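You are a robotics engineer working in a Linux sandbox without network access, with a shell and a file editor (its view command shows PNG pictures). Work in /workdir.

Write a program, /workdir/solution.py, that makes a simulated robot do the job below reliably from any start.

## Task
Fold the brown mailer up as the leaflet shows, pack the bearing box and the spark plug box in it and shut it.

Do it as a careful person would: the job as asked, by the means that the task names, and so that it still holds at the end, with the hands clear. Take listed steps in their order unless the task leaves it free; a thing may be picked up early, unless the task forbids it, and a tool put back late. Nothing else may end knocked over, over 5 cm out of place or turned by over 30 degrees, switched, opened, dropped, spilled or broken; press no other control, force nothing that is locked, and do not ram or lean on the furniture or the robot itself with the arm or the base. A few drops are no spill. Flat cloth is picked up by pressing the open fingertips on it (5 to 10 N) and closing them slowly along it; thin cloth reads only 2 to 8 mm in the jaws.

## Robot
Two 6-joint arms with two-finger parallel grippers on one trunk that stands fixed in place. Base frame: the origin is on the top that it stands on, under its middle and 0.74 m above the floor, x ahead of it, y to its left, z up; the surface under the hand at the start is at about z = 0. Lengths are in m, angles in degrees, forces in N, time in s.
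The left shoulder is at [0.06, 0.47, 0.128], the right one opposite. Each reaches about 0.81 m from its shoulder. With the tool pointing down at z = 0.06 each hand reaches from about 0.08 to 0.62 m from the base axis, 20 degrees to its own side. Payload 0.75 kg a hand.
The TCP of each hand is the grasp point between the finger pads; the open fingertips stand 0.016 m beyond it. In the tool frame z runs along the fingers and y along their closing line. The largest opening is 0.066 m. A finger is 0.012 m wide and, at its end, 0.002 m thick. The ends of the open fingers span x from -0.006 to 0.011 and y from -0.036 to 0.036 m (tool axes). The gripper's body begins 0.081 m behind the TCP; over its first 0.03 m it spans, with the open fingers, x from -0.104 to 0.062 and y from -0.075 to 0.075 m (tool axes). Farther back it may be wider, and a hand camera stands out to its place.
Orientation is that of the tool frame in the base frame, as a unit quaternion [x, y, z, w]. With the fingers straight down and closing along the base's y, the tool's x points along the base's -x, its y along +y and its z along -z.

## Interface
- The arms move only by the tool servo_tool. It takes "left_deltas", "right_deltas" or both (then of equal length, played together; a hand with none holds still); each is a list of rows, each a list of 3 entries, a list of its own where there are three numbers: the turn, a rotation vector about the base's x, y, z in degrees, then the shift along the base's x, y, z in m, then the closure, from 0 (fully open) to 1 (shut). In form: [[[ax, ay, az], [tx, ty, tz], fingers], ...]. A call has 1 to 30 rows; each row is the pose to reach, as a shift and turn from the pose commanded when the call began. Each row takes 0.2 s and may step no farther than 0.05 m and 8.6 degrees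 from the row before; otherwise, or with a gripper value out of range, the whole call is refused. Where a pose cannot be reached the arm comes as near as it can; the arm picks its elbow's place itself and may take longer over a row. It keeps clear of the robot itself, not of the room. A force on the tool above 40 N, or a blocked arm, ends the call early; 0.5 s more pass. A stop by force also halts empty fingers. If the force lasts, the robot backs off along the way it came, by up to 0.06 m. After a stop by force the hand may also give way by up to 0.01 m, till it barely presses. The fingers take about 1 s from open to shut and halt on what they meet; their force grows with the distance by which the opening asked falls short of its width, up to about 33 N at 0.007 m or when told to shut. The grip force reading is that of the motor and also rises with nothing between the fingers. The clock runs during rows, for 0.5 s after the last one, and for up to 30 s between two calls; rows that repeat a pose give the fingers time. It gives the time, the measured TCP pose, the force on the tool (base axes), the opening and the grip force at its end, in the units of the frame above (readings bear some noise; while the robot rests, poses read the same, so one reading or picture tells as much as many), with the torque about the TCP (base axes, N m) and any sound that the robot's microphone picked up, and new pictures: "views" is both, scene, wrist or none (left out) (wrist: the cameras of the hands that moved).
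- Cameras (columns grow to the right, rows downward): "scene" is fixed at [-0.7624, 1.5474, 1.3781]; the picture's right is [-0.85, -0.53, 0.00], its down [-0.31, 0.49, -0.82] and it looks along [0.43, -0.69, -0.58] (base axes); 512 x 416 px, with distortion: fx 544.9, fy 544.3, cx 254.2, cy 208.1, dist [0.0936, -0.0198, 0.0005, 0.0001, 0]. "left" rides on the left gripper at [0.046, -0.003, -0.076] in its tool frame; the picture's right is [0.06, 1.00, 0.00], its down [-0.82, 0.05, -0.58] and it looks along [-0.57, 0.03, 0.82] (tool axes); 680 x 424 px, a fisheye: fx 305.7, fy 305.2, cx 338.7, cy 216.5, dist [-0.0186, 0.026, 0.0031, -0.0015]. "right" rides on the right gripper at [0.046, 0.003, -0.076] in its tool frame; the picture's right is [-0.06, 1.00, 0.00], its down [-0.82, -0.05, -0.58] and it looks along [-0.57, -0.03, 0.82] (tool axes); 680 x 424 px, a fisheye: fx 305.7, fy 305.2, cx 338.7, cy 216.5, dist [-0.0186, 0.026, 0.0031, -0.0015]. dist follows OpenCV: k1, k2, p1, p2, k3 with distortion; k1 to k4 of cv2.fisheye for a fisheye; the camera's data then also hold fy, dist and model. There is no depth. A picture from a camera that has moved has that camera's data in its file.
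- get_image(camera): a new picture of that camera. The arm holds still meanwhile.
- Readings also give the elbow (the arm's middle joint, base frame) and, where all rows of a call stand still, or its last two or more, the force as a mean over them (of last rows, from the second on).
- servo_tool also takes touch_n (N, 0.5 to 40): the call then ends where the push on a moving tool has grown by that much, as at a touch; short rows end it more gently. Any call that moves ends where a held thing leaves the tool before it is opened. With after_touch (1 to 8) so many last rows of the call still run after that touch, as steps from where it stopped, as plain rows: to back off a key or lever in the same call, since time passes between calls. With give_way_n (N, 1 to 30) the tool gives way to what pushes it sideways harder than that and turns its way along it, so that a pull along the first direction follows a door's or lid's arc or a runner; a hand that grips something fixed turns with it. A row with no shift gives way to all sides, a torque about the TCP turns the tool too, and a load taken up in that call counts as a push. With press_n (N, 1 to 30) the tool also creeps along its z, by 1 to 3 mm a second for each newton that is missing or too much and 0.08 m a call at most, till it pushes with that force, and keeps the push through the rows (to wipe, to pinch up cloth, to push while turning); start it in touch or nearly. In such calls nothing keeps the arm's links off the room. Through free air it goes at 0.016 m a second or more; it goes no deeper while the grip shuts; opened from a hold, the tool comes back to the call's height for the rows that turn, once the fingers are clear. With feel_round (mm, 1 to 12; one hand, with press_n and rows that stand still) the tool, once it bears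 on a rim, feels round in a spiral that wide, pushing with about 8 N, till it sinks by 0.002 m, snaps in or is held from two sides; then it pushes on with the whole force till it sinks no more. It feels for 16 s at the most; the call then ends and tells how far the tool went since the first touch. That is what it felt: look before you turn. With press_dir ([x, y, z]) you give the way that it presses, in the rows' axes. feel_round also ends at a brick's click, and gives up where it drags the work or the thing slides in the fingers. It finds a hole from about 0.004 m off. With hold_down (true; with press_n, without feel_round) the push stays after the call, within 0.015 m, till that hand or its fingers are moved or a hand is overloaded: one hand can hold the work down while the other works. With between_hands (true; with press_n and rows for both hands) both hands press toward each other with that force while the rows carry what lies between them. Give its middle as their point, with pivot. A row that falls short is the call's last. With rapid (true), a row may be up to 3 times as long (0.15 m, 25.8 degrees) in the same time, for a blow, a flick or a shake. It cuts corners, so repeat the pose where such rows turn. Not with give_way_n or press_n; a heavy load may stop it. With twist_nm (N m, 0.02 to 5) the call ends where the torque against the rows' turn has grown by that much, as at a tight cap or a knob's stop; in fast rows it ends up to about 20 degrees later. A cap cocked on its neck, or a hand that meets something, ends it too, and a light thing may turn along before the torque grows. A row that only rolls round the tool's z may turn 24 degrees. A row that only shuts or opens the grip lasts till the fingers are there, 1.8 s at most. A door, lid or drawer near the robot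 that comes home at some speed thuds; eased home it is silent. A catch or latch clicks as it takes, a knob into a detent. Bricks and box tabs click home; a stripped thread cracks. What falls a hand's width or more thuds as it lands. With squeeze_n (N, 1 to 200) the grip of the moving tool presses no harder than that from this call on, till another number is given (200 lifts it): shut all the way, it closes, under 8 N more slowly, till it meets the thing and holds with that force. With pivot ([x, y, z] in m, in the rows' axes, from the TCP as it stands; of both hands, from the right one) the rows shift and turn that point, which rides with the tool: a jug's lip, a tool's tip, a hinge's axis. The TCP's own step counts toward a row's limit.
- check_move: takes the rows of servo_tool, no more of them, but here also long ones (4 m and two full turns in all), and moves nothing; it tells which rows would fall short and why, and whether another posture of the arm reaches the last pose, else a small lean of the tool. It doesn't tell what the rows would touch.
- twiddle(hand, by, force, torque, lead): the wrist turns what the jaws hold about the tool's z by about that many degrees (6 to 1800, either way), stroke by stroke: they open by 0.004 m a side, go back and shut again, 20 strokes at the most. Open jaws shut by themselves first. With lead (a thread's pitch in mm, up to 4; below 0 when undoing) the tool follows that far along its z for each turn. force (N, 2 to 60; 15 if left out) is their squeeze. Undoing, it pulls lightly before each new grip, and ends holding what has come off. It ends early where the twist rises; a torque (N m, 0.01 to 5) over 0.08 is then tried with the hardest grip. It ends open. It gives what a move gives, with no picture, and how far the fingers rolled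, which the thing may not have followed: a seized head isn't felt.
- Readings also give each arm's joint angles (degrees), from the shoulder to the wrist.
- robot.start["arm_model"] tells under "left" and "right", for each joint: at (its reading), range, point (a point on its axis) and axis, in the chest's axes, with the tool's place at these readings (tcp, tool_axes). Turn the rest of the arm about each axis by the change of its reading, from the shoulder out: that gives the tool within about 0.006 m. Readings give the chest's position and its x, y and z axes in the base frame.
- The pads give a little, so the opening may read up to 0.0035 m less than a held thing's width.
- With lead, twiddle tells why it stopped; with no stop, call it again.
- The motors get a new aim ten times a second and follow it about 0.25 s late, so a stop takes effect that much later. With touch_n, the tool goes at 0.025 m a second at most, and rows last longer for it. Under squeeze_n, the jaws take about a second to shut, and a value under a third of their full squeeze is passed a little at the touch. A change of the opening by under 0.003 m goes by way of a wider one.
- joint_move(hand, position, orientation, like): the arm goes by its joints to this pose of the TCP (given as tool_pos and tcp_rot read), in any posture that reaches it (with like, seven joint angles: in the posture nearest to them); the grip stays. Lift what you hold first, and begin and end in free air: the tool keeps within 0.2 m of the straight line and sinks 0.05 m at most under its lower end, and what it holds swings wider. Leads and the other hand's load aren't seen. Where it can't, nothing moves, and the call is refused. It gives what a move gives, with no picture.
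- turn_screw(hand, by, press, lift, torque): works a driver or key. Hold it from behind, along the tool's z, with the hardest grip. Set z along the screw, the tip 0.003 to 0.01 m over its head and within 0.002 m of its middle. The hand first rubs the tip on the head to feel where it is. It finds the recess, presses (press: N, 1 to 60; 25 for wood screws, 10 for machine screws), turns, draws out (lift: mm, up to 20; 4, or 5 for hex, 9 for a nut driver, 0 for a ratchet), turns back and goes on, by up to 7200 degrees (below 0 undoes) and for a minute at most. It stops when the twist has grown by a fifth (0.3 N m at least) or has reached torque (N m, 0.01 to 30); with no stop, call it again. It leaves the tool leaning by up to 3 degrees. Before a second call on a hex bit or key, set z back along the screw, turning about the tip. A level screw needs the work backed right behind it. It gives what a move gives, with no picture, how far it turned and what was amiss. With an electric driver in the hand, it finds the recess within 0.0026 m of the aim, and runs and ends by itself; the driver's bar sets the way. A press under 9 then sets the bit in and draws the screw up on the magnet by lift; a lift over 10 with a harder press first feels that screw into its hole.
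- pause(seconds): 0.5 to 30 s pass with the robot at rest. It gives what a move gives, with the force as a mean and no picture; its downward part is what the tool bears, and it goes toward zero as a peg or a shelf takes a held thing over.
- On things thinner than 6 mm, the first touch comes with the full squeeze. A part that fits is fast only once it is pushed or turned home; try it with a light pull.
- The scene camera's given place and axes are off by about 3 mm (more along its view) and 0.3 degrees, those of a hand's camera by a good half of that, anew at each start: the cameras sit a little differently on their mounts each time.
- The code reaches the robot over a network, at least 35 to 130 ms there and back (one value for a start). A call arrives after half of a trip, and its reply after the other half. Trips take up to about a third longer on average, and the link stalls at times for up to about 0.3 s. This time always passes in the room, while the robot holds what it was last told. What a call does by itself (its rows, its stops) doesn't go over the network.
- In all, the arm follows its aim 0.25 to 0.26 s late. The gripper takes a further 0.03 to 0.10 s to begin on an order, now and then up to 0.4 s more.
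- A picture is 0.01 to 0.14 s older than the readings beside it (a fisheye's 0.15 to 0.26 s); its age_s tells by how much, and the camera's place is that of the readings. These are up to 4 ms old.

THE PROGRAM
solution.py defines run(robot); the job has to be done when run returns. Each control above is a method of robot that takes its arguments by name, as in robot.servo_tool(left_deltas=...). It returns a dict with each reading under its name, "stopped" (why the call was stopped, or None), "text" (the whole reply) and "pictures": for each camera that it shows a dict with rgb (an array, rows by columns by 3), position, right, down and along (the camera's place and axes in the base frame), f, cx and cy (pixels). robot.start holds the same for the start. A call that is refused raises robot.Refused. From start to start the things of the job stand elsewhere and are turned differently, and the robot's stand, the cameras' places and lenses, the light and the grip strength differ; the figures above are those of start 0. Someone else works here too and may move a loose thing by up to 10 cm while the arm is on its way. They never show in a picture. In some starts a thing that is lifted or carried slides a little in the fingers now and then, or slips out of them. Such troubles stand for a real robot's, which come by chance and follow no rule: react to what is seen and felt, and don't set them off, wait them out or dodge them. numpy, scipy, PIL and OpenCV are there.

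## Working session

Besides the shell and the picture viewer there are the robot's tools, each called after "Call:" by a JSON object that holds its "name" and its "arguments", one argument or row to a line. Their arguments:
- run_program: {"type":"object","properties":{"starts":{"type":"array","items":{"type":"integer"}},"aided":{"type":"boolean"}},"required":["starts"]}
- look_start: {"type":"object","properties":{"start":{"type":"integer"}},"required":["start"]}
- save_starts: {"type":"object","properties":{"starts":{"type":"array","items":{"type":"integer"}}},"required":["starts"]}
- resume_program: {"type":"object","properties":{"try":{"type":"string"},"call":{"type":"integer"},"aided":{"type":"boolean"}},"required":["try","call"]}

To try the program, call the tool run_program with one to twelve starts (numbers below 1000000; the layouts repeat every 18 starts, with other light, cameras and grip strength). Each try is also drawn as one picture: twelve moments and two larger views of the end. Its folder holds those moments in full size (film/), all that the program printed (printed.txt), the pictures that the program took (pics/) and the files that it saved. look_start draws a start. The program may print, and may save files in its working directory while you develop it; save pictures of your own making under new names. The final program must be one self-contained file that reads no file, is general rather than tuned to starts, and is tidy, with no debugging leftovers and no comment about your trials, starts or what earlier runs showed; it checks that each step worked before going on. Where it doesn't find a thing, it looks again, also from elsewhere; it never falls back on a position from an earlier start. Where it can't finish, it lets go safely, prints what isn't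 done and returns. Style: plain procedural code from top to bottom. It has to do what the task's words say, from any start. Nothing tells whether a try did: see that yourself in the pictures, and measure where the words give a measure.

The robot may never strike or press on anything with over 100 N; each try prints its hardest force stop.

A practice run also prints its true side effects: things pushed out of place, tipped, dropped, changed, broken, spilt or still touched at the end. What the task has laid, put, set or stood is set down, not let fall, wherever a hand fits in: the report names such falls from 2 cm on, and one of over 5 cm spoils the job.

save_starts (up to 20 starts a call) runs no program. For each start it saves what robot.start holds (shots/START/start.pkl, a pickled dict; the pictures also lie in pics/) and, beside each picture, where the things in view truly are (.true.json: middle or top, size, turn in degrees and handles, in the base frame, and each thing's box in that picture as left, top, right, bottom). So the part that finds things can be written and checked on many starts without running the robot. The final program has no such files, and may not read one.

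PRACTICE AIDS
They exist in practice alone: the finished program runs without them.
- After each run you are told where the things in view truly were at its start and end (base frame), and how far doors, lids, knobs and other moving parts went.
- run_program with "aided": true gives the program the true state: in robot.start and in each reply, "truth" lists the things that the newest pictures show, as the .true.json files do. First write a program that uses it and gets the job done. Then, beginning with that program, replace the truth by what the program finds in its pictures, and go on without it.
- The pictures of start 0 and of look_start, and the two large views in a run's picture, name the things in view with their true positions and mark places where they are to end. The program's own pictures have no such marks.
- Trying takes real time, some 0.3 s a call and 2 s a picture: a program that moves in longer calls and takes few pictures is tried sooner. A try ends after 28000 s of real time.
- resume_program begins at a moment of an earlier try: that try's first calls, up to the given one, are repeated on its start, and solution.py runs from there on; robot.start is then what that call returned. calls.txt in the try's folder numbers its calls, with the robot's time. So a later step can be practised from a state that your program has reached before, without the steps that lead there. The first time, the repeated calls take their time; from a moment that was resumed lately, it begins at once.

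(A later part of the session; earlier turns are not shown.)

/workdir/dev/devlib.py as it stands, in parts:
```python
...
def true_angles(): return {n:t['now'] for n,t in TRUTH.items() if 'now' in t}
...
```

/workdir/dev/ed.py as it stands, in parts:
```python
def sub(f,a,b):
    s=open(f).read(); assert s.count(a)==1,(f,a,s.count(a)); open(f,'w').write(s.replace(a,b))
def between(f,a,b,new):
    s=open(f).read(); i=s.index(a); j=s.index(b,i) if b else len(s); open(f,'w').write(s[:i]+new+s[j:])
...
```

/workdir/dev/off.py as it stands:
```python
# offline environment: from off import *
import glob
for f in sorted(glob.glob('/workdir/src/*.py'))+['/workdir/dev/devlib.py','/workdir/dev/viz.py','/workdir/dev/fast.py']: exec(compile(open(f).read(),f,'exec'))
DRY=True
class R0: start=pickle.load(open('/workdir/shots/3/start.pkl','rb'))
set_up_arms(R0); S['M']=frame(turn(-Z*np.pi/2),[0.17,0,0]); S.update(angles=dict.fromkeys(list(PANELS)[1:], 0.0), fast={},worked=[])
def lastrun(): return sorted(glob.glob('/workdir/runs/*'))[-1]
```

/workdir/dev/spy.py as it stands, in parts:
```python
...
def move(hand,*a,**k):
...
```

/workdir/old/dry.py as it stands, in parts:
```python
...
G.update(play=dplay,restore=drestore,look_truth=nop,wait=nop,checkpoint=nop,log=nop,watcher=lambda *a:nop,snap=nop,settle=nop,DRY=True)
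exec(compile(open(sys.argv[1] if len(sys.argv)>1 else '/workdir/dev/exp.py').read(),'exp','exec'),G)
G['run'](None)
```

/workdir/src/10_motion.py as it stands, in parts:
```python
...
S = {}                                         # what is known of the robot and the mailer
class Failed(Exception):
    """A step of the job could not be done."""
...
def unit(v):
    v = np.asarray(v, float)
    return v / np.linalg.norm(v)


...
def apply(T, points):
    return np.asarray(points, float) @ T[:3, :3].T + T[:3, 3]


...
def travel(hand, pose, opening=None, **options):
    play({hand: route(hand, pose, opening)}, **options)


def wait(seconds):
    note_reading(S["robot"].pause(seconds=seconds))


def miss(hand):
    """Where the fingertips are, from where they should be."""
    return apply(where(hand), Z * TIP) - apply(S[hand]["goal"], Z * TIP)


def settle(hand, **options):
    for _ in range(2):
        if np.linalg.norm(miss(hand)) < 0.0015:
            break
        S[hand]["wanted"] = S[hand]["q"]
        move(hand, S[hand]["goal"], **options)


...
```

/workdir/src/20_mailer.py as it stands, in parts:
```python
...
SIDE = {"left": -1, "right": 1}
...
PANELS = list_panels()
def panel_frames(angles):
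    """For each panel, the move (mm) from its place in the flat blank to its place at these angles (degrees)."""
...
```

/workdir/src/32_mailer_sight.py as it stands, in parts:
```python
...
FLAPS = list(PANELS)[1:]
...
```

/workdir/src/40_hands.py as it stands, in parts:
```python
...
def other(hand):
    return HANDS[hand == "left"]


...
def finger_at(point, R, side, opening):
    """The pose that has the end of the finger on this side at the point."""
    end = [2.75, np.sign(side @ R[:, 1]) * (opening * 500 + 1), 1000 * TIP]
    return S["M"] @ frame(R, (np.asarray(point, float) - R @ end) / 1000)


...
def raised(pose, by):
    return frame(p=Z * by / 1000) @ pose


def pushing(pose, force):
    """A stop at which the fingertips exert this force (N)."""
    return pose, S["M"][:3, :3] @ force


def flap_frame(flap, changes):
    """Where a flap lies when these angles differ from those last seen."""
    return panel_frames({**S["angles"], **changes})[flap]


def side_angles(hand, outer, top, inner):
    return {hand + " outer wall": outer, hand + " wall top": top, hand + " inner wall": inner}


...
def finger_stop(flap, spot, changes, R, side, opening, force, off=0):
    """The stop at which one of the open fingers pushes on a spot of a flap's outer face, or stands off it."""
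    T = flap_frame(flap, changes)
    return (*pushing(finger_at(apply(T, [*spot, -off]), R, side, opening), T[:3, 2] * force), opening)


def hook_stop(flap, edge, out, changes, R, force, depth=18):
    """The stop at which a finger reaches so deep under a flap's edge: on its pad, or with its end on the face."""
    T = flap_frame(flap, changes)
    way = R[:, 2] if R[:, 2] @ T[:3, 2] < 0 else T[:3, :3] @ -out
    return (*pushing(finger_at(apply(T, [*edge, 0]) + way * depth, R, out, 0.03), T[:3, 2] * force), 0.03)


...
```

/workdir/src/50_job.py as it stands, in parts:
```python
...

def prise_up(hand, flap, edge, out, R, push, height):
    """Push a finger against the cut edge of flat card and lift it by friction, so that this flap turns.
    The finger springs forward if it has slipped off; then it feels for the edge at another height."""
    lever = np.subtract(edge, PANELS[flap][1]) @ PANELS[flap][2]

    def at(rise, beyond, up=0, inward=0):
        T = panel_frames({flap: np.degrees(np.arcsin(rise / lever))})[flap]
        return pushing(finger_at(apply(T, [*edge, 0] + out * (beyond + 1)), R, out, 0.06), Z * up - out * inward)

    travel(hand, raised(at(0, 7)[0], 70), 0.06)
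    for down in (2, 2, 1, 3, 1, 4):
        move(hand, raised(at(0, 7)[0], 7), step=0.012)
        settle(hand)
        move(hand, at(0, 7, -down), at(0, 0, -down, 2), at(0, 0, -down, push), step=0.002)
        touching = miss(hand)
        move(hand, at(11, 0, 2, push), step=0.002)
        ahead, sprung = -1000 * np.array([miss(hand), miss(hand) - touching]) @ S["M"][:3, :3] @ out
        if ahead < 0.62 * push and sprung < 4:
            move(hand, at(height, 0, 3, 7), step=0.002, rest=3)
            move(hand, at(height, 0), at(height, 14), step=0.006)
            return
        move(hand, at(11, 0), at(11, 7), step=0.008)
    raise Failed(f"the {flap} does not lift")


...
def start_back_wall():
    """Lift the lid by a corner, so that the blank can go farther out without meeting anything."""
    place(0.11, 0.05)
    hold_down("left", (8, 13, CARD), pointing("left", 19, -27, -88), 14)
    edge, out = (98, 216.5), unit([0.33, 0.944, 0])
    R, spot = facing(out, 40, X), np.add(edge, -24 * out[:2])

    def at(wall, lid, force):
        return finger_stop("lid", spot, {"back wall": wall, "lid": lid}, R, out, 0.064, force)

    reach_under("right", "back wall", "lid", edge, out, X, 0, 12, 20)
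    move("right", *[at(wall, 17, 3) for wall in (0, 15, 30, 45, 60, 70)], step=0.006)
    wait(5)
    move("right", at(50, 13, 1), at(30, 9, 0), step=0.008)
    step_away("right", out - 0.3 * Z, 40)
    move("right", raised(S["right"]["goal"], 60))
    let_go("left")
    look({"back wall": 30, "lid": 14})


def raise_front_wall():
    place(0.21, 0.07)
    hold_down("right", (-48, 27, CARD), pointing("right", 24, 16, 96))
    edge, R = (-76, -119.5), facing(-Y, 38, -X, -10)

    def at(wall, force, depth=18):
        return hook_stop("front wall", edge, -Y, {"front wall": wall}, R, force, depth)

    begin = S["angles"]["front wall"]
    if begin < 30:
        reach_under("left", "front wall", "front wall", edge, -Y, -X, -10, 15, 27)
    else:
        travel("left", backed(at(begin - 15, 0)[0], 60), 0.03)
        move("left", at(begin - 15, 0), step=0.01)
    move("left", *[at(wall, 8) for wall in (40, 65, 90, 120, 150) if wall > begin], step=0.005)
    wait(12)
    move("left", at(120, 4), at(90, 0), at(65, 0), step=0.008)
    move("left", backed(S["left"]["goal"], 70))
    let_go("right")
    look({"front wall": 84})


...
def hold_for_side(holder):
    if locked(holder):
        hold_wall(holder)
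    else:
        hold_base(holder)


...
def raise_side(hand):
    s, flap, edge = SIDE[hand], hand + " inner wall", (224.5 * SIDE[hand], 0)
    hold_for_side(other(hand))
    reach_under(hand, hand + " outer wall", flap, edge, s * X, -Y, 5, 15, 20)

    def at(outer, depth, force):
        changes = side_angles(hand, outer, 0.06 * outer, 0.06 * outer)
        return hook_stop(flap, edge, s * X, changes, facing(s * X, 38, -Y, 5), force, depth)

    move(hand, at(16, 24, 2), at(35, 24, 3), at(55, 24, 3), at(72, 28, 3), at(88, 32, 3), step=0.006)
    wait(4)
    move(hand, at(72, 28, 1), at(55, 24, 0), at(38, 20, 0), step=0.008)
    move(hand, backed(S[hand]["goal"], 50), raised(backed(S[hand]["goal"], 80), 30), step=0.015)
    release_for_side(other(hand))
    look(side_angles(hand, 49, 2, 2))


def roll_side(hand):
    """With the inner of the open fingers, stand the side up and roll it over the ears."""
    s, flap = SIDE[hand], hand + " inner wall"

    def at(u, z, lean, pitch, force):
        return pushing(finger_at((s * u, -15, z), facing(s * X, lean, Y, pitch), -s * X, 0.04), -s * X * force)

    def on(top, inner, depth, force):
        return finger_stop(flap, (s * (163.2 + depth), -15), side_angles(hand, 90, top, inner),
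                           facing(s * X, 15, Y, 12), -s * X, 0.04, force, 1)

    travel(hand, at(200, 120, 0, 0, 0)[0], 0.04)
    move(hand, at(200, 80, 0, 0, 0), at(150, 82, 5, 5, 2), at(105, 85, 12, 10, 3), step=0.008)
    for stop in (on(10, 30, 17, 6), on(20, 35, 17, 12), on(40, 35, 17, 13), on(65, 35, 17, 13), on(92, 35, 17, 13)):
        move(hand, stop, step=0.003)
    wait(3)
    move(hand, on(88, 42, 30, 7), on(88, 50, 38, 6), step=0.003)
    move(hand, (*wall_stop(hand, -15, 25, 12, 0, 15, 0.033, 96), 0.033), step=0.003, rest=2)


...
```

```bash
cd /workdir; cat src/35_look.py; cat dev/spy.py dev/aided.py dev/devlib.py dev/main.py dev/k.py dev/b.sh dev/l.sh; cd dev; python3 k.py 071_start3 112 126 left
```

```text
# ---------------------------------------------------------------- looking

EYE = (0.15, 0.23, 0.27)                       # for the left hand; the right one mirrors it
VIEWS = [(EYE, 0), ((0.27, 0.25, 0.3), 15), ((0.12, 0.2, 0.33), -20)]
CALIBRATION_EYES = [(EYE, 0), ((0.29, 0.21, 0.22), 25), ((0.2, 0.22, 0.17), -35), ((0.12, 0.2, 0.21), 40)]
BOX_VIEWS = [((0.13, 0.28, 0.3), (0.25, 0.3, 0)), ((0.22, 0.26, 0.3), (0.05, 0.28, 0)), (EYE, (0.25, 0.02, 0)),
             ((0.2, 0.38, 0.28), (0.3, 0.42, 0)), ((0.16, 0.2, 0.3), (0.02, 0.14, 0))]


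def own_side(hand, point):
    return np.multiply(point, (1, -SIDE[hand], 1))


def viewing(hand, eye, target, roll=0):
    """The tool's pose when its camera looks from eye at target."""
    along = unit(target - eye)
    down = unit(Z - along * along[2])
    R = np.column_stack([np.cross(down, along), down, along]) @ turn(Z * np.radians(roll) * SIDE[hand])
    return frame(R, eye) @ inverse(S[hand]["mount"])


def take_pictures(poses):
    play({hand: route(hand, pose, OPEN_WIDTH) for hand, pose in poses.items()}, rest=1)
    return [photograph(hand) for hand in poses]


def photograph(hand):
    picture = S["robot"].get_image(camera=hand)["pictures"][hand]
    return sort_pixels(dict(picture, camera=hand, q=S[hand]["q"], pose=where(hand) @ S[hand]["mount"]))


def look(expected=None, spot=(0, 10, 30)):
    """Measure where the mailer lies and how its flaps stand. Those in expected have just been moved to about these angles."""
    for eye, roll in VIEWS:
        target = apply(S["M"], np.divide(spot, 1000))
        pictures = take_pictures({hand: viewing(hand, own_side(hand, eye), target, roll) for hand in HANDS})
        if follow_mailer(pictures, expected or {}) or recover_mailer(pictures, expected or {}):
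            return
    if not recover_mailer(pictures, dict(S["angles"])):
        raise Failed("the mailer is not seen in any shape that it should have")


def look_again():
    """Look, and doubt the flaps that were last worked on."""
    look({flap: S["angles"][flap] for flap in S["worked"]})


def calibrate():
    pictures = []
    for eye, roll in CALIBRATION_EYES:
        target = apply(S["M"], MIDDLE) if pictures else np.array([0.16, 0, 0])
        pictures += take_pictures({hand: viewing(hand, own_side(hand, eye), target, roll) for hand in HANDS})
        if len(pictures) == 2:
            find_blank(pictures)
    for hand in HANDS:
        fit_mount(hand, [picture for picture in pictures if picture["camera"] == hand])
    fit_offsets([picture for picture in pictures if place_camera(picture)])
    return pictures


def find_boxes(names=BOXES):
    missing = list(names)
    for eye, target in BOX_VIEWS:
        pictures = take_pictures({hand: viewing(hand, own_side(hand, eye), own_side(hand, target)) for hand in HANDS})
        missing = [name for name in missing if not find_box(name, pictures)]
        if not missing:
            return
    raise Failed("find the " + " and the ".join(missing))


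def look_at_box(name, hand):
    if not find_box(name, [photograph(hand)]):
        find_boxes([name])
# truth after each move of chosen steps
SPY={'roll_side':'wall','raise_side':'wall','erect_back_wall':'lid','shut_lid':'lid','bend_wing':'lid','flatten_wing':'lid','bend_tuck':'lid'}
_move=move
def move(hand,*a,**k):
    _move(hand,*a,**k); fr=sys._getframe(1); name=fr.f_code.co_name; I=lambda v:' '.join('%d'%round(x) for x in v)
    if DRY: return
    r=S['reply']; F=lambda h:I(S['M'][:3,:3].T@r[h+'_contact_force'])
    if name=='prise_up' and len(a)==1 and isinstance(a[0],tuple) and a[0][1].any() or name=='reach_under' and len(a)==2:
        L=fr.f_locals; e='?'
        if TRUTH:
            S['robot'].get_image(camera=hand); p=fr.f_back.f_locals.get('panel') or L['panel']; e='%.0f'%(apply(panel_frames(true_angles())[p],[*L['edge'],1.5])[2]-1.5)
        m=lambda v:-1000*v@S['M'][:3,:3]@L['out']
        log(f"      .{name[:5]} {S['robot']._calls} {short(L['flap'])} edge {e} ahead {m(miss(hand)):.1f} touch {m(L.get('touching',miss(hand))):.1f} F {F(hand)} H {F(other(hand))}")
    if name in SPY and TRUTH and not(len(a)==1 and not isinstance(a[0],tuple) and k.get('step',0)>0.011):
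        S['robot'].get_image(camera=hand); A=true_angles(); t=TRUTH['brown mailer']
        tip=1000*apply(inverse(S['M'])@where(hand),[0.00275,0,TIP]); rel=1000*apply(inverse(S['M']),t['centre'])
        ks=[hand+' outer wall',hand+' wall top',hand+' inner wall',hand+' front ear',hand+' back ear','front wall','back wall','lid'] if SPY[name]=='wall' else ['lid','tuck flap','left lid wing','right lid wing','front wall','back wall']
        log(f"      .{name[:6]} {S['robot']._calls} [{I(A[n] for n in ks)}] tip {I(tip)} F {F(hand)} op {r[hand+'_opening']*1000:.0f}/{r[hand+'_finger_force']:.0f} M {I(rel)} t{t['tilt']}")
# log sight against truth (works without truth as well)
def sight_line(tag,ok):
    M=S['M']; f=S.get('fit') or (0,0,0,0); A=true_angles(); out=[]; n0=S['robot']._calls
    for n,a in S['angles'].items():
        fresh=n in A and n0-TRUTH[n]['call']<3; t=A[n] if fresh else a
        if abs(t-SHOWN.get(n,0))>3 or abs(t-a)>7:
            SHOWN[n]=t; out.append(f'{short(n)}={a:.0f}'+(f'/{t:.0f}' if abs(t-a)>2.5 else '' if fresh or not A else '?'))
    e=''
    if 'brown mailer' in TRUTH and n0-TRUTH['brown mailer']['call']<3 and max(map(abs,A.values()),default=0)>-1:
        t=TRUTH['brown mailer']; D=inverse(true_frame(t))@M; e=f" e({D[0,3]*1000:.0f},{D[1,3]*1000:.0f},{np.degrees(turn_vector(D[:3,:3])[2]):.1f})"+(f" TILT{t['tilt']}" if t['tilt']>2 else '')
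    log(f"  {'' if ok else 'BAD '}{tag} n={n0} t={S['reply']['time']:.0f} ({M[0,3]*1000:.0f},{M[1,3]*1000:.0f},{np.degrees(np.arctan2(M[1,0],M[0,0])):.0f}){e} [{f[1]*100:.0f}% {f[2]}/{f[3]}] "+' '.join(out))
_follow,_recover,_find_box,_calibrate=follow_mailer,recover_mailer,find_box,calibrate
def follow_mailer(pictures,expected):
    record('follow',pictures,expected); ok=_follow(pictures,expected); sight_line(caller(),ok); return ok
def recover_mailer(pictures,expected):
    ok=_recover(pictures,expected); sight_line('RECOVER',ok); return ok
def find_box(name,pictures):
    record('box',pictures,name); ok=_find_box(name,pictures); t=TRUTH.get(name); e=''
    if ok:
        T=S[name]; e=f"({T[0,3]*1000:.0f},{T[1,3]*1000:.0f},{np.degrees(np.arctan2(T[1,0],T[0,0])):.0f})"
        if t and S['robot']._calls-t['call']<3: e+=f" e({(T[0,3]-t['centre'][0])*1000:.0f},{(T[1,3]-t['centre'][1])*1000:.0f},{(np.degrees(np.arctan2(T[1,0],T[0,0]))-t['yaw']+45)%90-45:.0f})"+(f" TILT{t['tilt']}" if t['tilt']>2 else '')
    if ok or caller()!='find_boxes' or 'box' in str([f.name for f in __import__('traceback').extract_stack() if f.name=='look_at_box']): log('   ',caller(),short(name),S['robot']._calls,e or 'NOT FOUND',[round(float(f[1]),2) for f in S['found']])
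    return ok

# ---------------------------------------------------------------- DEV
import pickle, os, sys, time, builtins
np.set_printoptions(suppress=True, linewidth=200, precision=3)
T0=time.time(); RECORD=[]; ALL=[]; TRUTH={}; DRY=False; STAGE=[0]
def log(*a):
    with open('log.txt','a') as f: builtins.print(*a,file=f)
def print(*a,**k):
    if not DRY: log('!!',*a)
    builtins.print(*a,**k)
def short(n): return ''.join(w[0] for w in n.split()) if ' ' in n else n
def true_frame(t): return frame(turn(Z*np.radians(t['yaw'])),np.array(t['centre'])-[0,0,t['size'][2]/2 if 'box' in t['name'] else t['centre'][2]])
def true_angles(): return {n:t['now'] for n,t in TRUTH.items() if 'now' in t}
class Counter:
    def __init__(s,r,n): s._r=r; s._calls=n; s.start=r.start; s.Refused=r.Refused; s.take(r.start)
    def take(s,out):
        for t in out.get('truth',[]): TRUTH[t['name'].replace('brown mailer ','')]=dict(t,call=s._calls)
    def __getattr__(s,k):
        f=getattr(s._r,k)
        def g(**kw):
            out=f(**kw); s._calls+=1; s.take(out)
            fr=sys._getframe(1); names=[]
            while fr and len(names)<7: names.append(f'{fr.f_code.co_name}:{fr.f_lineno}'); fr=fr.f_back
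            ALL.append((s._calls,k,names,{h:S[h]['goal'] for h in HANDS},S.get('M'),{a:b for a,b in out.items() if a not in('pictures','truth','text')}))
            if out.get('heard') or out.get('stopped'): log('   ',s._calls,out.get('heard') or '',(out.get('stopped') or '')[:110])
            return out
        return g
def checkpoint(name):
    d={k:v for k,v in S.items() if k not in('robot','reply')}; d['calls']=S['robot']._calls; d['TRUTH']=dict(TRUTH)
    pickle.dump(d,open(f'ck_{name}.pkl','wb'))
def restore(robot,run,name):
    d=pickle.load(open(f'/workdir/runs/{run}/ck_{name}.pkl','rb')); TRUTH.update(d.pop('TRUTH')); S.update(d); S['robot']=Counter(robot,d['calls']); S['reply']=robot.start
def state_line(tag,A,M):
    return f"{tag} n={S['robot']._calls} t={S['reply']['time']:.0f} r={time.time()-T0:.0f} ({M[0,3]*1000:.0f},{M[1,3]*1000:.0f},{np.degrees(np.arctan2(M[1,0],M[0,0])):.0f}) "+' '.join(f'{short(n)}={a:.0f}' for n,a in A.items() if abs(a-SHOWN.get(n,0))>2.5 and not SHOWN.update({n:a}))
SHOWN={}
def caller():
    fr=sys._getframe(2)
    while fr.f_code.co_name in('look','look_again','record'): fr=fr.f_back
    return fr.f_code.co_name
def record(kind,pictures,*args):
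    slim=[{k:(cv2.imencode('.png',v)[1] if k=='rgb' else v) for k,v in p.items() if k not in('colours','light','red','votes')} for p in pictures]
    st={k:(dict(v) if isinstance(v,dict) else v) for k,v in S.items() if k not in('robot','reply')}
    pickle.dump(dict(kind=kind,tag=caller(),pictures=slim,args=args,S=st,truth=dict(TRUTH),call=S['robot']._calls),open(f"rec_{S['robot']._calls:04d}_{len(RECORD):03d}.pkl",'wb')); RECORD.append(1)

CAP=3300
_carry_out=carry_out
def carry_out(what,done,step,*a):
    def logged(*a):
        if time.time()-T0>CAP: raise RuntimeError('cap')
        n=S['robot']._calls; checkpoint(str(n)); log('>',what,step.__name__,'ck',n); step(*a)
    _carry_out(what,done,logged,*a)
_set_up=set_up_arms
def set_up_arms(robot): _set_up(Counter(robot,0))
_run=run
def run(robot):
    import traceback
    try: globals().get('experiment',_run)(robot)
    except Exception:
        log(''.join(l for l in traceback.format_exc().splitlines(True) if not l.strip().startswith(('~','^')))[-1200:])
    log('END',S['robot']._calls,'real',round(time.time()-T0),'cpu',round(time.process_time()))
    pickle.dump((ALL,{h:S[h] for h in HANDS}),open('all.pkl','wb'))
# k.py run first last : calls with tips and forces
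from off import *
run=sorted(glob.glob(f'/workdir/runs/{sys.argv[1]}*'))[-1]; A,arms=pickle.load(open(run+'/all.pkl','rb'))
np.set_printoptions(precision=0)
for n,k,names,goals,M,r in A:
    if int(sys.argv[2])<=n<=int(sys.argv[3]) and k!='get_image':
        who=[x for x in names if x.split(':')[0] not in('play','move','travel','wait','g')][:2]; o=[]
        for h in (sys.argv[4:] or HANDS):
            q=np.radians(r[h+'_joint angles'])[JOINTS]; T=forward(arms[h],q+arms[h]['offset'])[0]
            o.append(f"{h[0]} {1000*apply(inverse(M)@T,[0.00275,0,TIP])} F{M[:3,:3].T@r[h+'_contact_force']} op{r[h+'_opening']*1000:.0f}/{r[h+'_finger_force']:.0f}"+(f' q{np.degrees(q)}' if os.environ.get('Q') else ''))
        print(n,f"t{r['time']:.0f}",*who,*o,(r['stopped'] or '')[:50],r.get('heard') or '')
#!/bin/bash
# b.sh extra files...
cd /workdir; cat src/*.py dev/devlib.py "$@" dev/main.py > solution.py; python3 -m py_compile solution.py
#!/bin/bash
# logs of the last N runs
cd /workdir; for d in $(ls runs | tail -${1:-1}); do echo "## $d"; tail -${2:-90} runs/$d/log.txt | cut -c1-200; done; date
112 t251 settle:303 hold_down:974 l [-120.  -32.  181.] F[ 2.  2. -0.] op66/0  
113 t252 settle:303 hold_down:974 l [-120.  -32.  181.] F[1. 1. 1.] op66/0  
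114 t255 hold_down:975 raise_front_wall:1168 l [-120.  -32.  181.] F[ 1.  1. -0.] op66/0  
115 t257 prise_up:1116 reach_under:1138 l [-76. -98.  71.] F[5. 1. 2.] op60/0  
116 t260 prise_up:1118 reach_under:1138 l [-76. -97.  10.] F[ 2. -1.  2.] op60/0  
117 t263 prise_up:1120 reach_under:1138 l [-76. -88.   5.] F[ -2. -11.   4.] op62/5  
118 t265 prise_up:1122 reach_under:1138 l [-77. -85.  13.] F[ 6. -9. -2.] op62/5  
120 t269 prise_up:1125 reach_under:1138 l [-74. -77.  33.] F[ 8.  1. -2.] op60/0  
122 t271 prise_up:1126 reach_under:1138 l [-77. -96.  35.] F[ 1. -0. -2.] op60/0  
123 t273 reach_under:1141 raise_front_wall:1176 l [ -76. -116.   29.] F[-1.  2. -0.] op60/0  
124 t276 reach_under:1143 raise_front_wall:1176 l [-74. -89.  22.] F[ -5. -10.  -0.] op61/4  
126 t281 raise_front_wall:1180 logged:1716 l [-82.  -2.  28.] F[ 7. -1. -0.] op30/0  
```

```bash
cd /workdir; cat dev/prise_exp.py; head -40 runs/070_start0/log.txt | cut -c1-200; cat runs/071_start3/log.txt | cut -c1-200; grep -n "def lift_edge" -A28 old/s068/50_job.py | head -60; ls old/s068
```

```text
def experiment(robot):
    set_up_arms(robot); S.update(angles=dict.fromkeys(FLAPS, 0.0), locked=dict.fromkeys(HANDS, False), prised={})
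    calibrate(); rng=np.random.default_rng(int(abs(S['M'][0,3])*1e6))
    for hand in HANDS:
        s=SIDE[hand]; flap=hand+' inner wall'; edge=(224.5*s,0); out=s*X
        look(); hold_down(other(hand),(-27*s,20,CARD),pointing(other(hand),20,18,96)); first=True
        def spy():
            S['robot'].get_image(camera=hand); A=true_angles(); z=apply(panel_frames(A)[flap],[*edge,1.5])[2]-1.5; r=S['reply']
            t=min([1000*apply(inverse(S['M'])@where(hand),[0.00275,k*(r[hand+'_opening']/2+0.001),TIP]) for k in(-1,1)],key=lambda t:-t[0]*s); F=S['M'][:3,:3].T@r[hand+'_contact_force']
            return f"[e{z:.1f}{'?'*(S['robot']._calls>TRUTH[flap]['call'])} t{abs(t[0]):.0f},{t[2]:.1f} F{F[0]*s:.0f},{F[2]:.0f}]"
        for k in range(11):
            lean=[4,15,28,40][(k+int(rng.integers(4))*0+(hand=='left')*2)%4]; push=rng.choice([9,16]); mode=rng.choice(['slow','fast','steps']); pitch=rng.choice([0,7]); down=rng.choice([1,3])
            at=partial(edge_stop,flap,edge,out,facing(out,lean,-Y,pitch),0); beside=at(0,4.5,-Z*down); o=[]
            try:
                if first: travel(hand,raised(beside[0],50),0.03); first=False
                move(hand,raised(beside[0],7),step=0.012); settle(hand)
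                move(hand,beside,at(0,0,-Z*down-out*2),at(0,0,-Z*down-out*push),step=0.002); o.append(spy())
                if mode=='steps':
                    for a in(2,4,7,11): move(hand,at(a,0,Z*2*min(1,a/4)-out*push),step=0.002); o.append(spy())
                else:
                    move(hand,at(11,0,Z*2-out*push),step=0.002 if mode=='slow' else 0.012); o.append(spy()); wait(2); o.append(spy())
                move(hand,at(11,0,np.zeros(3)),at(11,12,np.zeros(3)),raised(at(11,12,np.zeros(3))[0],14),step=0.012)
                top=finger_at((205*s,0,CARD),facing(out,15,-Y),out,0.03)
                move(hand,raised(top,25),raised(top,6),step=0.02); move(hand,pushing(top,-Z*5),step=0.004); move(hand,raised(top,12),step=0.01)
            except Failed as e:
                o.append('FAILED '+str(e)[:30]); move(hand,raised(S[hand]['goal'],25),step=0.005)
            log(hand[0],'lean',lean,'pitch',pitch,'push',push,'down',down,mode,*o)
        move(hand,raised(S[hand]['goal'],70)); let_go(other(hand))
  experiment n=15 t=25 (186,45,-96) e(-3,-1,0.7) [3% 323/327] 
l lean 28 pitch 0 push 16 down 1 steps [e0.5 t225,1.2 F10,-0] [e1.8 t225,2.9 F9,-1] [e4.1 t224,5.3 F12,-2] [e7.5 t224,8.5 F9,0] [e1.1 t218,15.2 F0,-2]
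    41  stopped in row 8 (left hand): the force on the tool passed its limit at 40 N (the readings are from after the 
l lean 40 pitch 7 push 16 down 3 slow FAILED stopped in row 8 (left hand): 
l lean 4 pitch 7 push 9 down 3 slow [e0.1 t224,1.6 F6,5] [e9.4 t223,10.8 F3,-0] [e9.4 t222,11.0 F4,-1]
l lean 15 pitch 7 push 16 down 1 steps [e0.9 t223,3.4 F14,2] [e1.9 t222,4.7 F11,-1] [e2.7 t222,5.6 F7,-4] [e2.3 t215,12.1 F-1,-0] [e2.3 t213,16.0 F-4,-3]
    72  stopped in row 9 (left hand): the force on the tool passed its limit at 40 N (the readings are from after the 
l lean 28 pitch 7 push 16 down 3 fast FAILED stopped in row 9 (left hand): 
    78  stopped in row 7 (left hand): the force on the tool passed its limit at 45 N (the readings are from after the 
l lean 40 pitch 0 push 16 down 3 slow FAILED stopped in row 7 (left hand): 
l lean 4 pitch 7 push 16 down 1 fast [e0.3 t221,2.0 F7,3] [e9.4 t220,11.0 F9,-5] [e9.6 t220,11.4 F5,-2]
l lean 15 pitch 0 push 16 down 1 fast [e0.4 t221,2.6 F8,3] [e11.0 t219,13.7 F3,-2] [e11.1 t219,14.0 F4,-1]
l lean 28 pitch 7 push 9 down 1 fast [e-0.0 t220,4.7 F0,4] [e-0.0 t220,14.0 F-2,-3] [e-0.0 t220,14.1 F-1,-2]
    116  stopped in row 7 (left hand): the force on the tool passed its limit at 44 N (the readings are from after the 
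l lean 40 pitch 7 push 9 down 3 fast FAILED stopped in row 7 (left hand): 
l lean 4 pitch 7 push 9 down 1 slow [e-0.0 t221,2.0 F2,2] [e9.4 t220,11.4 F0,0] [e9.2 t221,11.2 F-1,-2]
  experiment n=136 t=218 (185,42,-96) e(-4,-1,0.9) [3% 321/322] 
r lean 4 pitch 0 push 16 down 1 slow [e0.9 t224,1.4 F19,-0] [e9.2 t223,10.4 F15,-3] [e9.3 t223,10.8 F13,-1]
r lean 15 pitch 7 push 16 down 3 slow [e0.2 t223,2.2 F18,3] [e9.3 t222,11.4 F9,-1] [e9.5 t222,11.2 F10,-0]
r lean 28 pitch 0 push 9 down 1 slow [e-0.0 t217,6.1 F-1,1] [e-0.0 t217,16.4 F-1,-5] [e-0.0 t217,16.4 F-2,-4]
r lean 40 pitch 0 push 9 down 3 fast [e-0.0 t218,6.3 F-1,2] [e-0.0 t217,16.2 F-3,-5] [e-0.0 t218,15.9 F-3,-4]
r lean 4 pitch 0 push 16 down 1 fast [e1.0 t223,2.0 F18,1] [e8.8 t222,10.2 F11,-2] [e9.1 t222,10.6 F9,-1]
r lean 15 pitch 0 push 9 down 3 fast [e0.3 t223,1.7 F5,2] [e10.6 t222,12.7 F1,1] [e10.6 t222,12.7 F2,0]
r lean 28 pitch 7 push 9 down 1 steps [e0.0 t218,5.4 F1,0] [e0.0 t218,6.7 F-2,-1] [e0.0 t217,9.9 F-4,-5] [e0.0 t217,13.1 F-6,-4] [e0.0 t218,16.2 F1,-3]
    227  stopped in row 8 (right hand): the force on the tool passed its limit at 40 N (the readings are from after the
r lean 40 pitch 7 push 16 down 3 slow FAILED stopped in row 8 (right hand):
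r lean 4 pitch 0 push 16 down 1 fast [e0.7 t221,1.4 F17,-1] [e8.2 t221,9.7 F14,-5] [e8.3 t220,10.1 F13,-4]
r lean 15 pitch 0 push 16 down 1 steps [e-0.0 t208,8.9 F-2,-2] [e-0.0 t207,11.9 F-5,-4] [e-0.0 t206,14.7 F-2,-3] [e-0.0 t207,17.0 F-3,-3] [e-0.0 t208,20.2 F-3,-3]
r lean 28 pitch 7 push 16 down 3 fast [e-0.0 t213,9.7 F-1,2] [e-0.0 t212,20.2 F-6,-0] [e-0.0 t213,19.1 F1,-4]
END 271 real 419 cpu 6
    find_boxes bb 15 (238,-273,-1) e(1,2,0) [0.0, 0.0, 0.96]
    find_boxes spb 15 (207,304,140) e(1,1,1) [0.97]
> move the bearing box aside put_aside ck 15
    look_at_box bb 17 (239,-274,-1) e(2,1,0) [0.96]
    look_at_box bb 29 (209,-346,0) e(2,2,0) [0.95]
> move the spark plug box aside put_aside ck 29
    look_at_box spb 31 (207,305,140) e(1,2,1) [0.91]
    look_at_box spb 43 (209,346,-0) e(1,1,-0) [0.94]
> fold the back wall start_back_wall ck 43
  slide_blank n=52 t=99 (113,53,-92) e(-3,2,-0.6) [3% 297/299] 
      .prise 61 bw edge 6 ahead 0.7 touch 0.3 F -8 20 -1 H 0 -2 20
      .prise 63 bw edge 15 ahead 0.0 touch 0.3 F -2 8 -4 H 0 -2 20
      .reach 69 bw edge 0 ahead -18.2 touch -18.2 F 4 10 -1 H 0 -2 19
  start_back_wall n=80 t=166 (112,53,-92) e(-3,3,0.1) [3% 295/296] lid=12?
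> fold the back wall start_back_wall ck 80
      .reach 89 bw edge 19 ahead -3.0 touch -3.0 F -2 1 -1 H -2 -1 16
  start_back_wall n=100 t=220 (112,53,-92) e(-3,3,0.1) [2% 275/283] bw=31? lid=16
> fold the front wall raise_front_wall ck 100
  slide_blank n=109 t=242 (197,68,-92) e(-3,3,-0.5) [2% 284/288] bw=27 tf=-4?
      .prise 119 fw edge 9 ahead 4.1 touch 2.0 F 6 -9 -2 H 9 -3 21
      .prise 121 fw edge 0 ahead 7.0 touch 2.0 F 8 1 -2 H 9 -2 22
      .reach 125 fw edge 0 ahead -12.1 touch -12.1 F -5 -10 0 H 4 1 22
  raise_front_wall n=134 t=308 (202,68,-94) e(-3,3,-0.6) [2% 304/310] 
> fold the front wall raise_front_wall ck 134
      .prise 145 fw edge 8 ahead 4.8 touch 4.1 F 6 -7 1 H 1 3 24
      .prise 147 fw edge 0 ahead 6.5 touch 4.1 F 6 0 0 H 0 1 22
      .reach 151 fw edge 0 ahead -10.3 touch -10.3 F -9 -9 -1 H -1 3 23
  raise_front_wall n=160 t=374 (209,67,-96) e(-3,3,-0.5) [2% 295/299] 
> fold the front wall raise_front_wall ck 160
  slide_blank n=169 t=394 (210,69,-91) e(-3,3,-0.5) [2% 295/299] 
      .prise 179 fw edge 8 ahead 3.3 touch 2.6 F 5 -10 0 H 1 2 22
      .prise 181 fw edge 0 ahead 6.4 touch 2.6 F 3 1 -3 H -6 4 22
      .reach 186 fw edge 0 ahead -11.7 touch -11.7 F 1 -11 0 H 1 3 22
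  raise_front_wall n=195 t=461 (215,69,-93) e(-3,3,-0.5) [2% 286/294] lid=13?
> fold the front wall raise_front_wall ck 195
      .prise 206 fw edge 7 ahead 3.3 touch 2.2 F 7 -9 -2 H -3 2 22
      .prise 208 fw edge 0 ahead 7.2 touch 2.2 F 4 1 0 H -4 3 22
      .reach 212 fw edge 0 ahead -10.2 touch -10.2 F -2 -12 2 H -2 4 21
  raise_front_wall n=221 t=528 (222,68,-96) e(-3,3,-0.5) [2% 291/302] 
!! Not done, with all that follows it: fold the front wall
END 227 real 390 cpu 12
102:def lift_edge(hand, flap, edge, out, R, follow, angle, push, lift):
103-    """Bend a flat flap up till a finger fits under its edge."""
104-    at = partial(edge_stop, flap, edge, out, R, follow)
105-    for attempt in range(5):
106-        if apply(flap_frame(flap, {}), [*edge, 0])[2] > 9:
107-            return
108-        if attempt == 4:
109-            raise Failed(f"the {flap} does not lift")
110-        prise_up(hand, flap, edge, out, R, follow, angle, push, lift)
111-        move(hand, at(0.7 * angle, 0, Z * lift / 2 - out * push), at(0.45 * angle, 0, -out * push / 2),
112-             at(0.45 * angle, 12, np.zeros(3)), step=0.004)
113-        move(hand, raised(S[hand]["goal"], 50), step=0.015)
114-        look({flap: 0.35 * angle}, [hand], (*np.multiply(edge, 0.7), 0))
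115-
116-
117-def reach_under(hand, edge, out, R, depth, opening):
118-    """Slide a finger along the bench to under a lifted edge."""
119-    def at(beyond, height):
120-        return finger_at([*edge, height] + out * beyond, R, out, opening)
121-
122-    travel(hand, at(20, 70), opening)
123-    move(hand, at(20, 10), step=0.012)
124-    settle(hand)
125-    move(hand, at(16, 4), at(-depth, 4), step=0.005)
126-
127-
128-def start_back_wall():
129-    """Lift the lid by a corner, so that the blank can go farther out without meeting anything."""
130-    place(0.11, 0.05)
10_motion.py
20_mailer.py
30_sight.py
32_mailer_sight.py
33_box_sight.py
35_look.py
40_hands.py
50_job.py
```

```bash
cd /workdir; cat dev/ed.py; cat dev/dry.py; grep -h "raise_side n=" runs/068_start*/log.txt | cut -c1-150
```

```text
def sub(f,a,b):
    s=open(f).read(); assert s.count(a)==1,(f,a,s.count(a)); open(f,'w').write(s.replace(a,b))
def between(f,a,b,new):
    s=open(f).read(); i=s.index(a); j=s.index(b,i) if b else len(s); open(f,'w').write(s[:i]+new+s[j:])
J='/workdir/src/50_job.py'; H='/workdir/src/40_hands.py'; L='/workdir/src/35_look.py'; V='/workdir/src/32_mailer_sight.py'; MO='/workdir/src/10_motion.py'; B='/workdir/src/33_box_sight.py'; P='/workdir/src/30_sight.py'
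# dry run of dev/exp.py (or argv[1]): clearance along every path
from off import *
import off, inspect
G=off.__dict__
LIM=float(os.environ.get('LIM',8))
def rooms(T,o,B,TB=np.eye(4),slope=True,near=14):
    Gr=gripper(o); rel=inverse(TB)@T; out={}
    def weigh(d,p):
        r=np.hypot(TIP*1000-p[:,2],np.maximum(0,np.abs(p[:,1])-o*500)) if slope else np.full(len(p),99.)
        return np.where(r[:,None]<near,99,d*np.maximum(1,60/np.maximum(r,1))[:,None])
    a=weigh(B.sd(apply(rel,Gr.pts)),Gr.pts); p=apply(inverse(rel),B.pts); b=weigh(Gr.sd(p),p)
    for j,n in enumerate(B.names):
        i=a[:,j].argmin(); bb=b[B.own==j]; k=bb.min(0).argmin()
        out[n]=min((a[i,j],Gr.names[Gr.own[i]]),(bb[:,k].min(),Gr.names[k]))
    if slope:
        z=weigh(apply(T,Gr.pts)[:,2:3],Gr.pts)[:,0]; out['bench']=(z.min(),Gr.names[Gr.own[z.argmin()]])
    return out
def dplay(paths,**kw):
    st=[f for f in inspect.stack()[1:] if f.function not in('move','travel','take_pictures','look','go','hold_down','let_go','step_away','hold_wall','release_wall')]; caller=st[0]
    free=any(f.function in('travel','take_pictures','slide_blank','carry') for f in inspect.stack()[1:3]) or os.environ.get('EVERY')
    for hand,path in paths.items():
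        arm=S[hand]; q=arm['wanted']+arm['offset']; W={}; q5=99; lim=(99,0); op=arm['asked']; oh=other(hand)
        for k,(pose,f,op) in enumerate(path):
            q,bad=solve_joints(arm,pose,q,calm=0.015)
            if bad>0.004: print('UNREACH',hand,caller.function,caller.lineno,k,len(path),np.degrees(q).round()); raise SystemExit
            q5=min(q5,abs(np.degrees(q[4]))); l=np.degrees(np.minimum(q-arm['limits'][0],arm['limits'][1]-q)); lim=min(lim,(l.min(),l.argmin()+1))
            if (k%3 and k<len(path)-1) or (caller.function=='slide_blank' and (np.any(f) or np.any(arm['force']) or caller.lineno>53)): continue
            T=to_mm(pose); og=paths[oh][min(k,len(paths[oh])-1)][0] if oh in paths else S[oh]['goal']
            R=rooms(T,op,world(S['angles']),slope=caller.function in('slide_blank','carry') or bool(os.environ.get('EVERY'))) if free else {}
            d=min((v,n) for n,v in rooms(T,op,gripper(S[oh]['asked']),to_mm(og),False).items()); R['*'+d[1]]=d[0]
            pts=apply(inverse(S['M']),forward(arm,q)[1])*1000; fa=world(S['angles']).sd(np.linspace(pts[2],pts[4],12)).min(0)-30; R['~'+world(S['angles']).names[fa.argmin()]]=(fa.min(),'forearm')
            for n,(d,p) in R.items():
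                if d<W.get(n,(LIM,))[0]: W[n]=(d,p,round(100*(k+1)/len(path)))
        arm.update(goal=pose,force=f,wanted=q-arm['offset'],q=q-arm['offset'],asked=op,opening=op+0.007*(caller.function=='pick_up'))
        msg=' '.join(f'{p}/{short(n)}:{d:.0f}@{k}' for n,(d,p,k) in sorted(W.items(),key=lambda x:x[1])[:3])+(f' q5={q5:.0f}' if q5<15 else '')+(f' lim{lim[1]}={lim[0]:.0f}' if lim[0]<4 else '')
        if msg or os.environ.get('ALL'): print(hand[0],caller.function,caller.lineno,inspect.stack()[2].function,msg,np.degrees(q).round().astype(int))
    if caller.function=='press_tabs_home': S['clicks']=2
nop=lambda *a,**k:None
import cam
TR=cam.truth(int(sys.argv[1]) if len(sys.argv)>1 else 7)
def find_blank(p): S['M']=true_frame(TR['brown mailer'])
def find_box(n,p):
    if n not in S: S[n]=true_frame(TR[n])
    return True
def follow(p,m):
    S['angles'].update(m); return True
    if 'left lid wing' in m or 'lid' in m: pass
G.update(miss=lambda h:np.zeros(3),fit_mount=nop,place_camera=nop,play=dplay,wait=nop,settle=nop,photograph=lambda h:dict(camera=h),fit_offsets=nop,find_blank=find_blank,find_box=find_box,follow_mailer=follow)
do_job()
  raise_side n=318 t=944 (252,3,-91) e(-4,-0,0.2) [2% 353/365] 
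  raise_side n=340 t=1005 (252,4,-91) e(-4,-0,0.3) [2% 351/363] rwt=28/-1 riw=2/29
  raise_side n=361 t=1066 (252,4,-91) e(-3,-0,0.4) [2% 350/367] row=31/34 rwt=39/1 riw=-3/33
  raise_side n=359 t=1051 (254,5,-89) e(-1,-1,0.7) [1% 333/338] 
  raise_side n=379 t=1110 (255,5,-89) e(-1,-1,-0.0) [1% 335/340] row=49
  raise_side n=530 t=1447 (254,7,-89) e(-1,-2,-0.3) [1% 311/321] low=47 rfe=79/90 rwt=56/79
  raise_side n=276 t=817 (248,2,-91) e(-2,3,0.0) [2% 318/332] 
  raise_side n=299 t=880 (248,3,-91) e(-2,3,0.2) [2% 323/339] 
  raise_side n=320 t=940 (250,3,-90) e(-2,3,-0.3) [2% 320/339] row=48
  raise_side n=343 t=1000 (252,5,-91) e(1,-0,-0.6) [1% 353/357] 
  raise_side n=364 t=1060 (252,6,-90) e(1,0,-1.1) [1% 355/359] row=49
  raise_side n=277 t=848 (251,3,-91) e(4,3,0.0) [1% 343/350] 
  raise_side n=298 t=909 (251,3,-91) e(4,3,0.1) [2% 353/360] 
  raise_side n=319 t=970 (251,4,-91) e(4,3,-0.8) [1% 356/359] 
  raise_side n=342 t=1033 (253,5,-90) e(4,4,-0.5) [1% 343/350] row=49 riw=7/3
  raise_side n=466 t=1335 (253,5,-91) e(4,3,-0.4) [1% 351/359] low=47
  raise_side n=314 t=922 (253,1,-91) e(-1,6,0.3) [2% 366/376] 
  raise_side n=337 t=986 (254,0,-90) e(-1,5,0.7) [2% 389/411] row=50
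  raise_side n=462 t=1291 (257,3,-90) e(-2,7,-0.2) [1% 347/353] low=47 rfe=82/90 rwt=72/82 riw=89/97
  raise_side n=240 t=764 (253,3,-89) e(-0,5,0.1) [2% 327/345] tf=-2?
  raise_side n=260 t=823 (254,4,-89) e(0,5,0.3) [2% 330/342] row=49
```

```bash
cd /workdir; cp -r src old/s071; cat > /tmp/e1.py <<'EOF'
import sys; sys.path.insert(0,'/workdir/dev')
from ed import *
between(J,'def prise_up(','def start_back_wall',
'''def prise_up(hand, flap, edge, out, R, push):
    """Push an upright finger against the cut edge of flat card and lift it by friction, so that this flap turns;
    then lean the finger under it. A finger that has slipped off springs forward, and feels for the edge again.
    Gives the edge as it was felt."""
    lever = np.subtract(edge, PANELS[flap][1]) @ PANELS[flap][2]

    def at(rise, beyond, up=0, inward=0, lean=5):
        T = panel_frames({flap: np.degrees(np.arcsin(rise / lever))})[flap]
        return pushing(finger_at(apply(T, [*edge, 0] + out * (beyond + 1)), R(lean), out, 0.06), Z * up - out * inward)

    def ahead():
        return -1000 * miss(hand) @ S["M"][:3, :3] @ out

    travel(hand, raised(at(0, 7)[0], 70), 0.06)
    for down in (2, 2, 1, 3, 1, 4):
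        move(hand, raised(at(0, 7)[0], 7), step=0.012)
        settle(hand)
        move(hand, at(0, 7, -down), at(0, 0, -down, 2), at(0, 0, -down, push), step=0.002)
        felt = ahead()
        move(hand, at(11, 0, 2, push), step=0.002)
        if ahead() < min(0.62 * push, felt + 4):
            move(hand, at(15, -felt, 2, 0.6 * push, 35), at(32, -felt, 2, 0.3 * push, 38), step=0.003)
            return edge - felt * out[:2]
        move(hand, at(11, 0), at(11, 7), step=0.008)
    raise Failed(f"the {flap} does not lift")


def get_under(hand, flap, panel, edge, out, R, push):
    """Bring a finger under the edge of a panel that hangs on this flap. Gives the edge."""
    point, along = apply(flap_frame(panel, {}), [*edge, 0]), R(38)[:, 2]
    if point[2] < 18:
        return prise_up(hand, flap, edge, out, R, push)

    def at(beyond):
        return finger_at(point + along * min(18, (6 - point[2]) / along[2]) + out * beyond, R(38), out, 0.06)

    travel(hand, raised(at(25), 60), 0.06)
    move(hand, raised(at(25), 4), step=0.012)
    settle(hand)
    move(hand, at(20), at(0), step=0.005)
    return edge


''')
between(J,'''    edge, out = (98, 216.5)''','''    move("right", *[at(wall, 17, 3)''',
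'''    out = unit([0.33, 0.944, 0])
    R = partial(facing, out, camera=X)
    edge = get_under("right", "back wall", "lid", (98, 216.5), out, R, 12)

    def at(wall, lid, force):
        return finger_stop("lid", edge - 24 * out[:2], {"back wall": wall, "lid": lid}, R(40), out, 0.064, force)

''')
sub(J,'for wall in (0, 15, 30, 45, 60, 70)','for wall in (8, 18, 30, 45, 60, 70)')
between(J,'''    edge, R = (-76, -119.5)''','''    wait(12)
    move("left", at(120, 4)''',
'''    R = partial(facing, -Y, camera=-X, pitch=-10)
    edge = get_under("left", "front wall", "front wall", (-76, -119.5), -Y, R, 15)

    def at(wall, force):
        return hook_stop("front wall", edge, -Y, {"front wall": wall}, R(38), force, min(wall / 3, 18))

    move("left", *[at(wall, 8) for wall in (42, 65, 90, 120, 150) if wall > S["angles"]["front wall"]], step=0.005)
''')
between(J,'''    s, flap, edge = SIDE[hand], hand + " inner wall", (224.5''','''    wait(4)
    move(hand, at(72, 28, 1)''',
'''    s, flap = SIDE[hand], hand + " inner wall"
    hold_for_side(other(hand))
    R = partial(facing, s * X, camera=-Y, pitch=5)
    edge = get_under(hand, hand + " outer wall", flap, (224.5 * s, 0), s * X, R, 15)

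    def at(outer, depth, force):
        return hook_stop(flap, edge, s * X, side_angles(hand, outer, 0.06 * outer, 0.06 * outer), R(38), force, depth)

    for stop in (at(22, 9, 2), at(35, 20, 3), at(55, 24, 3), at(72, 28, 3), at(88, 32, 3)):
        move(hand, stop, step=0.006)
''')
sub(H,'R, out, 0.03), T[:3, 2] * force), 0.03)','R, out, opening), T[:3, 2] * force), opening)')
sub(H,'''    way = R[:, 2] if R[:, 2] @ T[:3, 2] < 0 else T[:3, :3] @ -out
''','''    way = R[:, 2] if R[:, 2] @ T[:3, 2] < 0 else T[:3, :3] @ -out
    opening = np.interp(T[2, 2], (0.3, 0.7), (0.03, 0.06))
''')
sub('/workdir/dev/spy.py',"""isinstance(a[0],tuple) and a[0][1].any() or name=='reach_under' and len(a)==2:""","""isinstance(a[0],tuple) and a[0][1].any() or name=='get_under' and len(a)==2 or name=='prise_up' and len(a)==2 and a[0][1].any():""")
sub('/workdir/dev/spy.py',"""touch {m(L.get('touching',miss(hand))):.1f}""","""felt {L.get('felt',0):.1f} {I(true_angles()[n] for n in FLAPS if TRUTH and n.startswith(hand) and 'wall' in n and 'outer' in L['flap'])}""")
EOF
python3 /tmp/e1.py; dev/b.sh; cd dev; OMP_NUM_THREADS=1 python3 dry.py 3 | cut -c1-170 | head -50
```

```text
r carry 401 carry finger+1/riw:6@100 finger+1/rwt:7@100 [  72   30   87  -13   59 -102]
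r carry 402 carry root+1/riw:7@11 [  74   22   80  -12   74 -103]
l carry 401 carry finger-1/liw:6@100 finger-1/lwt:7@100 [  71   29   89  -13   58 -102]
l carry 402 carry root-1/liw:7@11 [  74   21   82  -12   73 -103]
l shut_lid 539 look finger+1/tf:-7@14 [ 69 -16 112  -1  72   1]
```

```bash
cd /workdir; dev/b.sh dev/aided.py dev/spy.py
```

```text
(no output)
```

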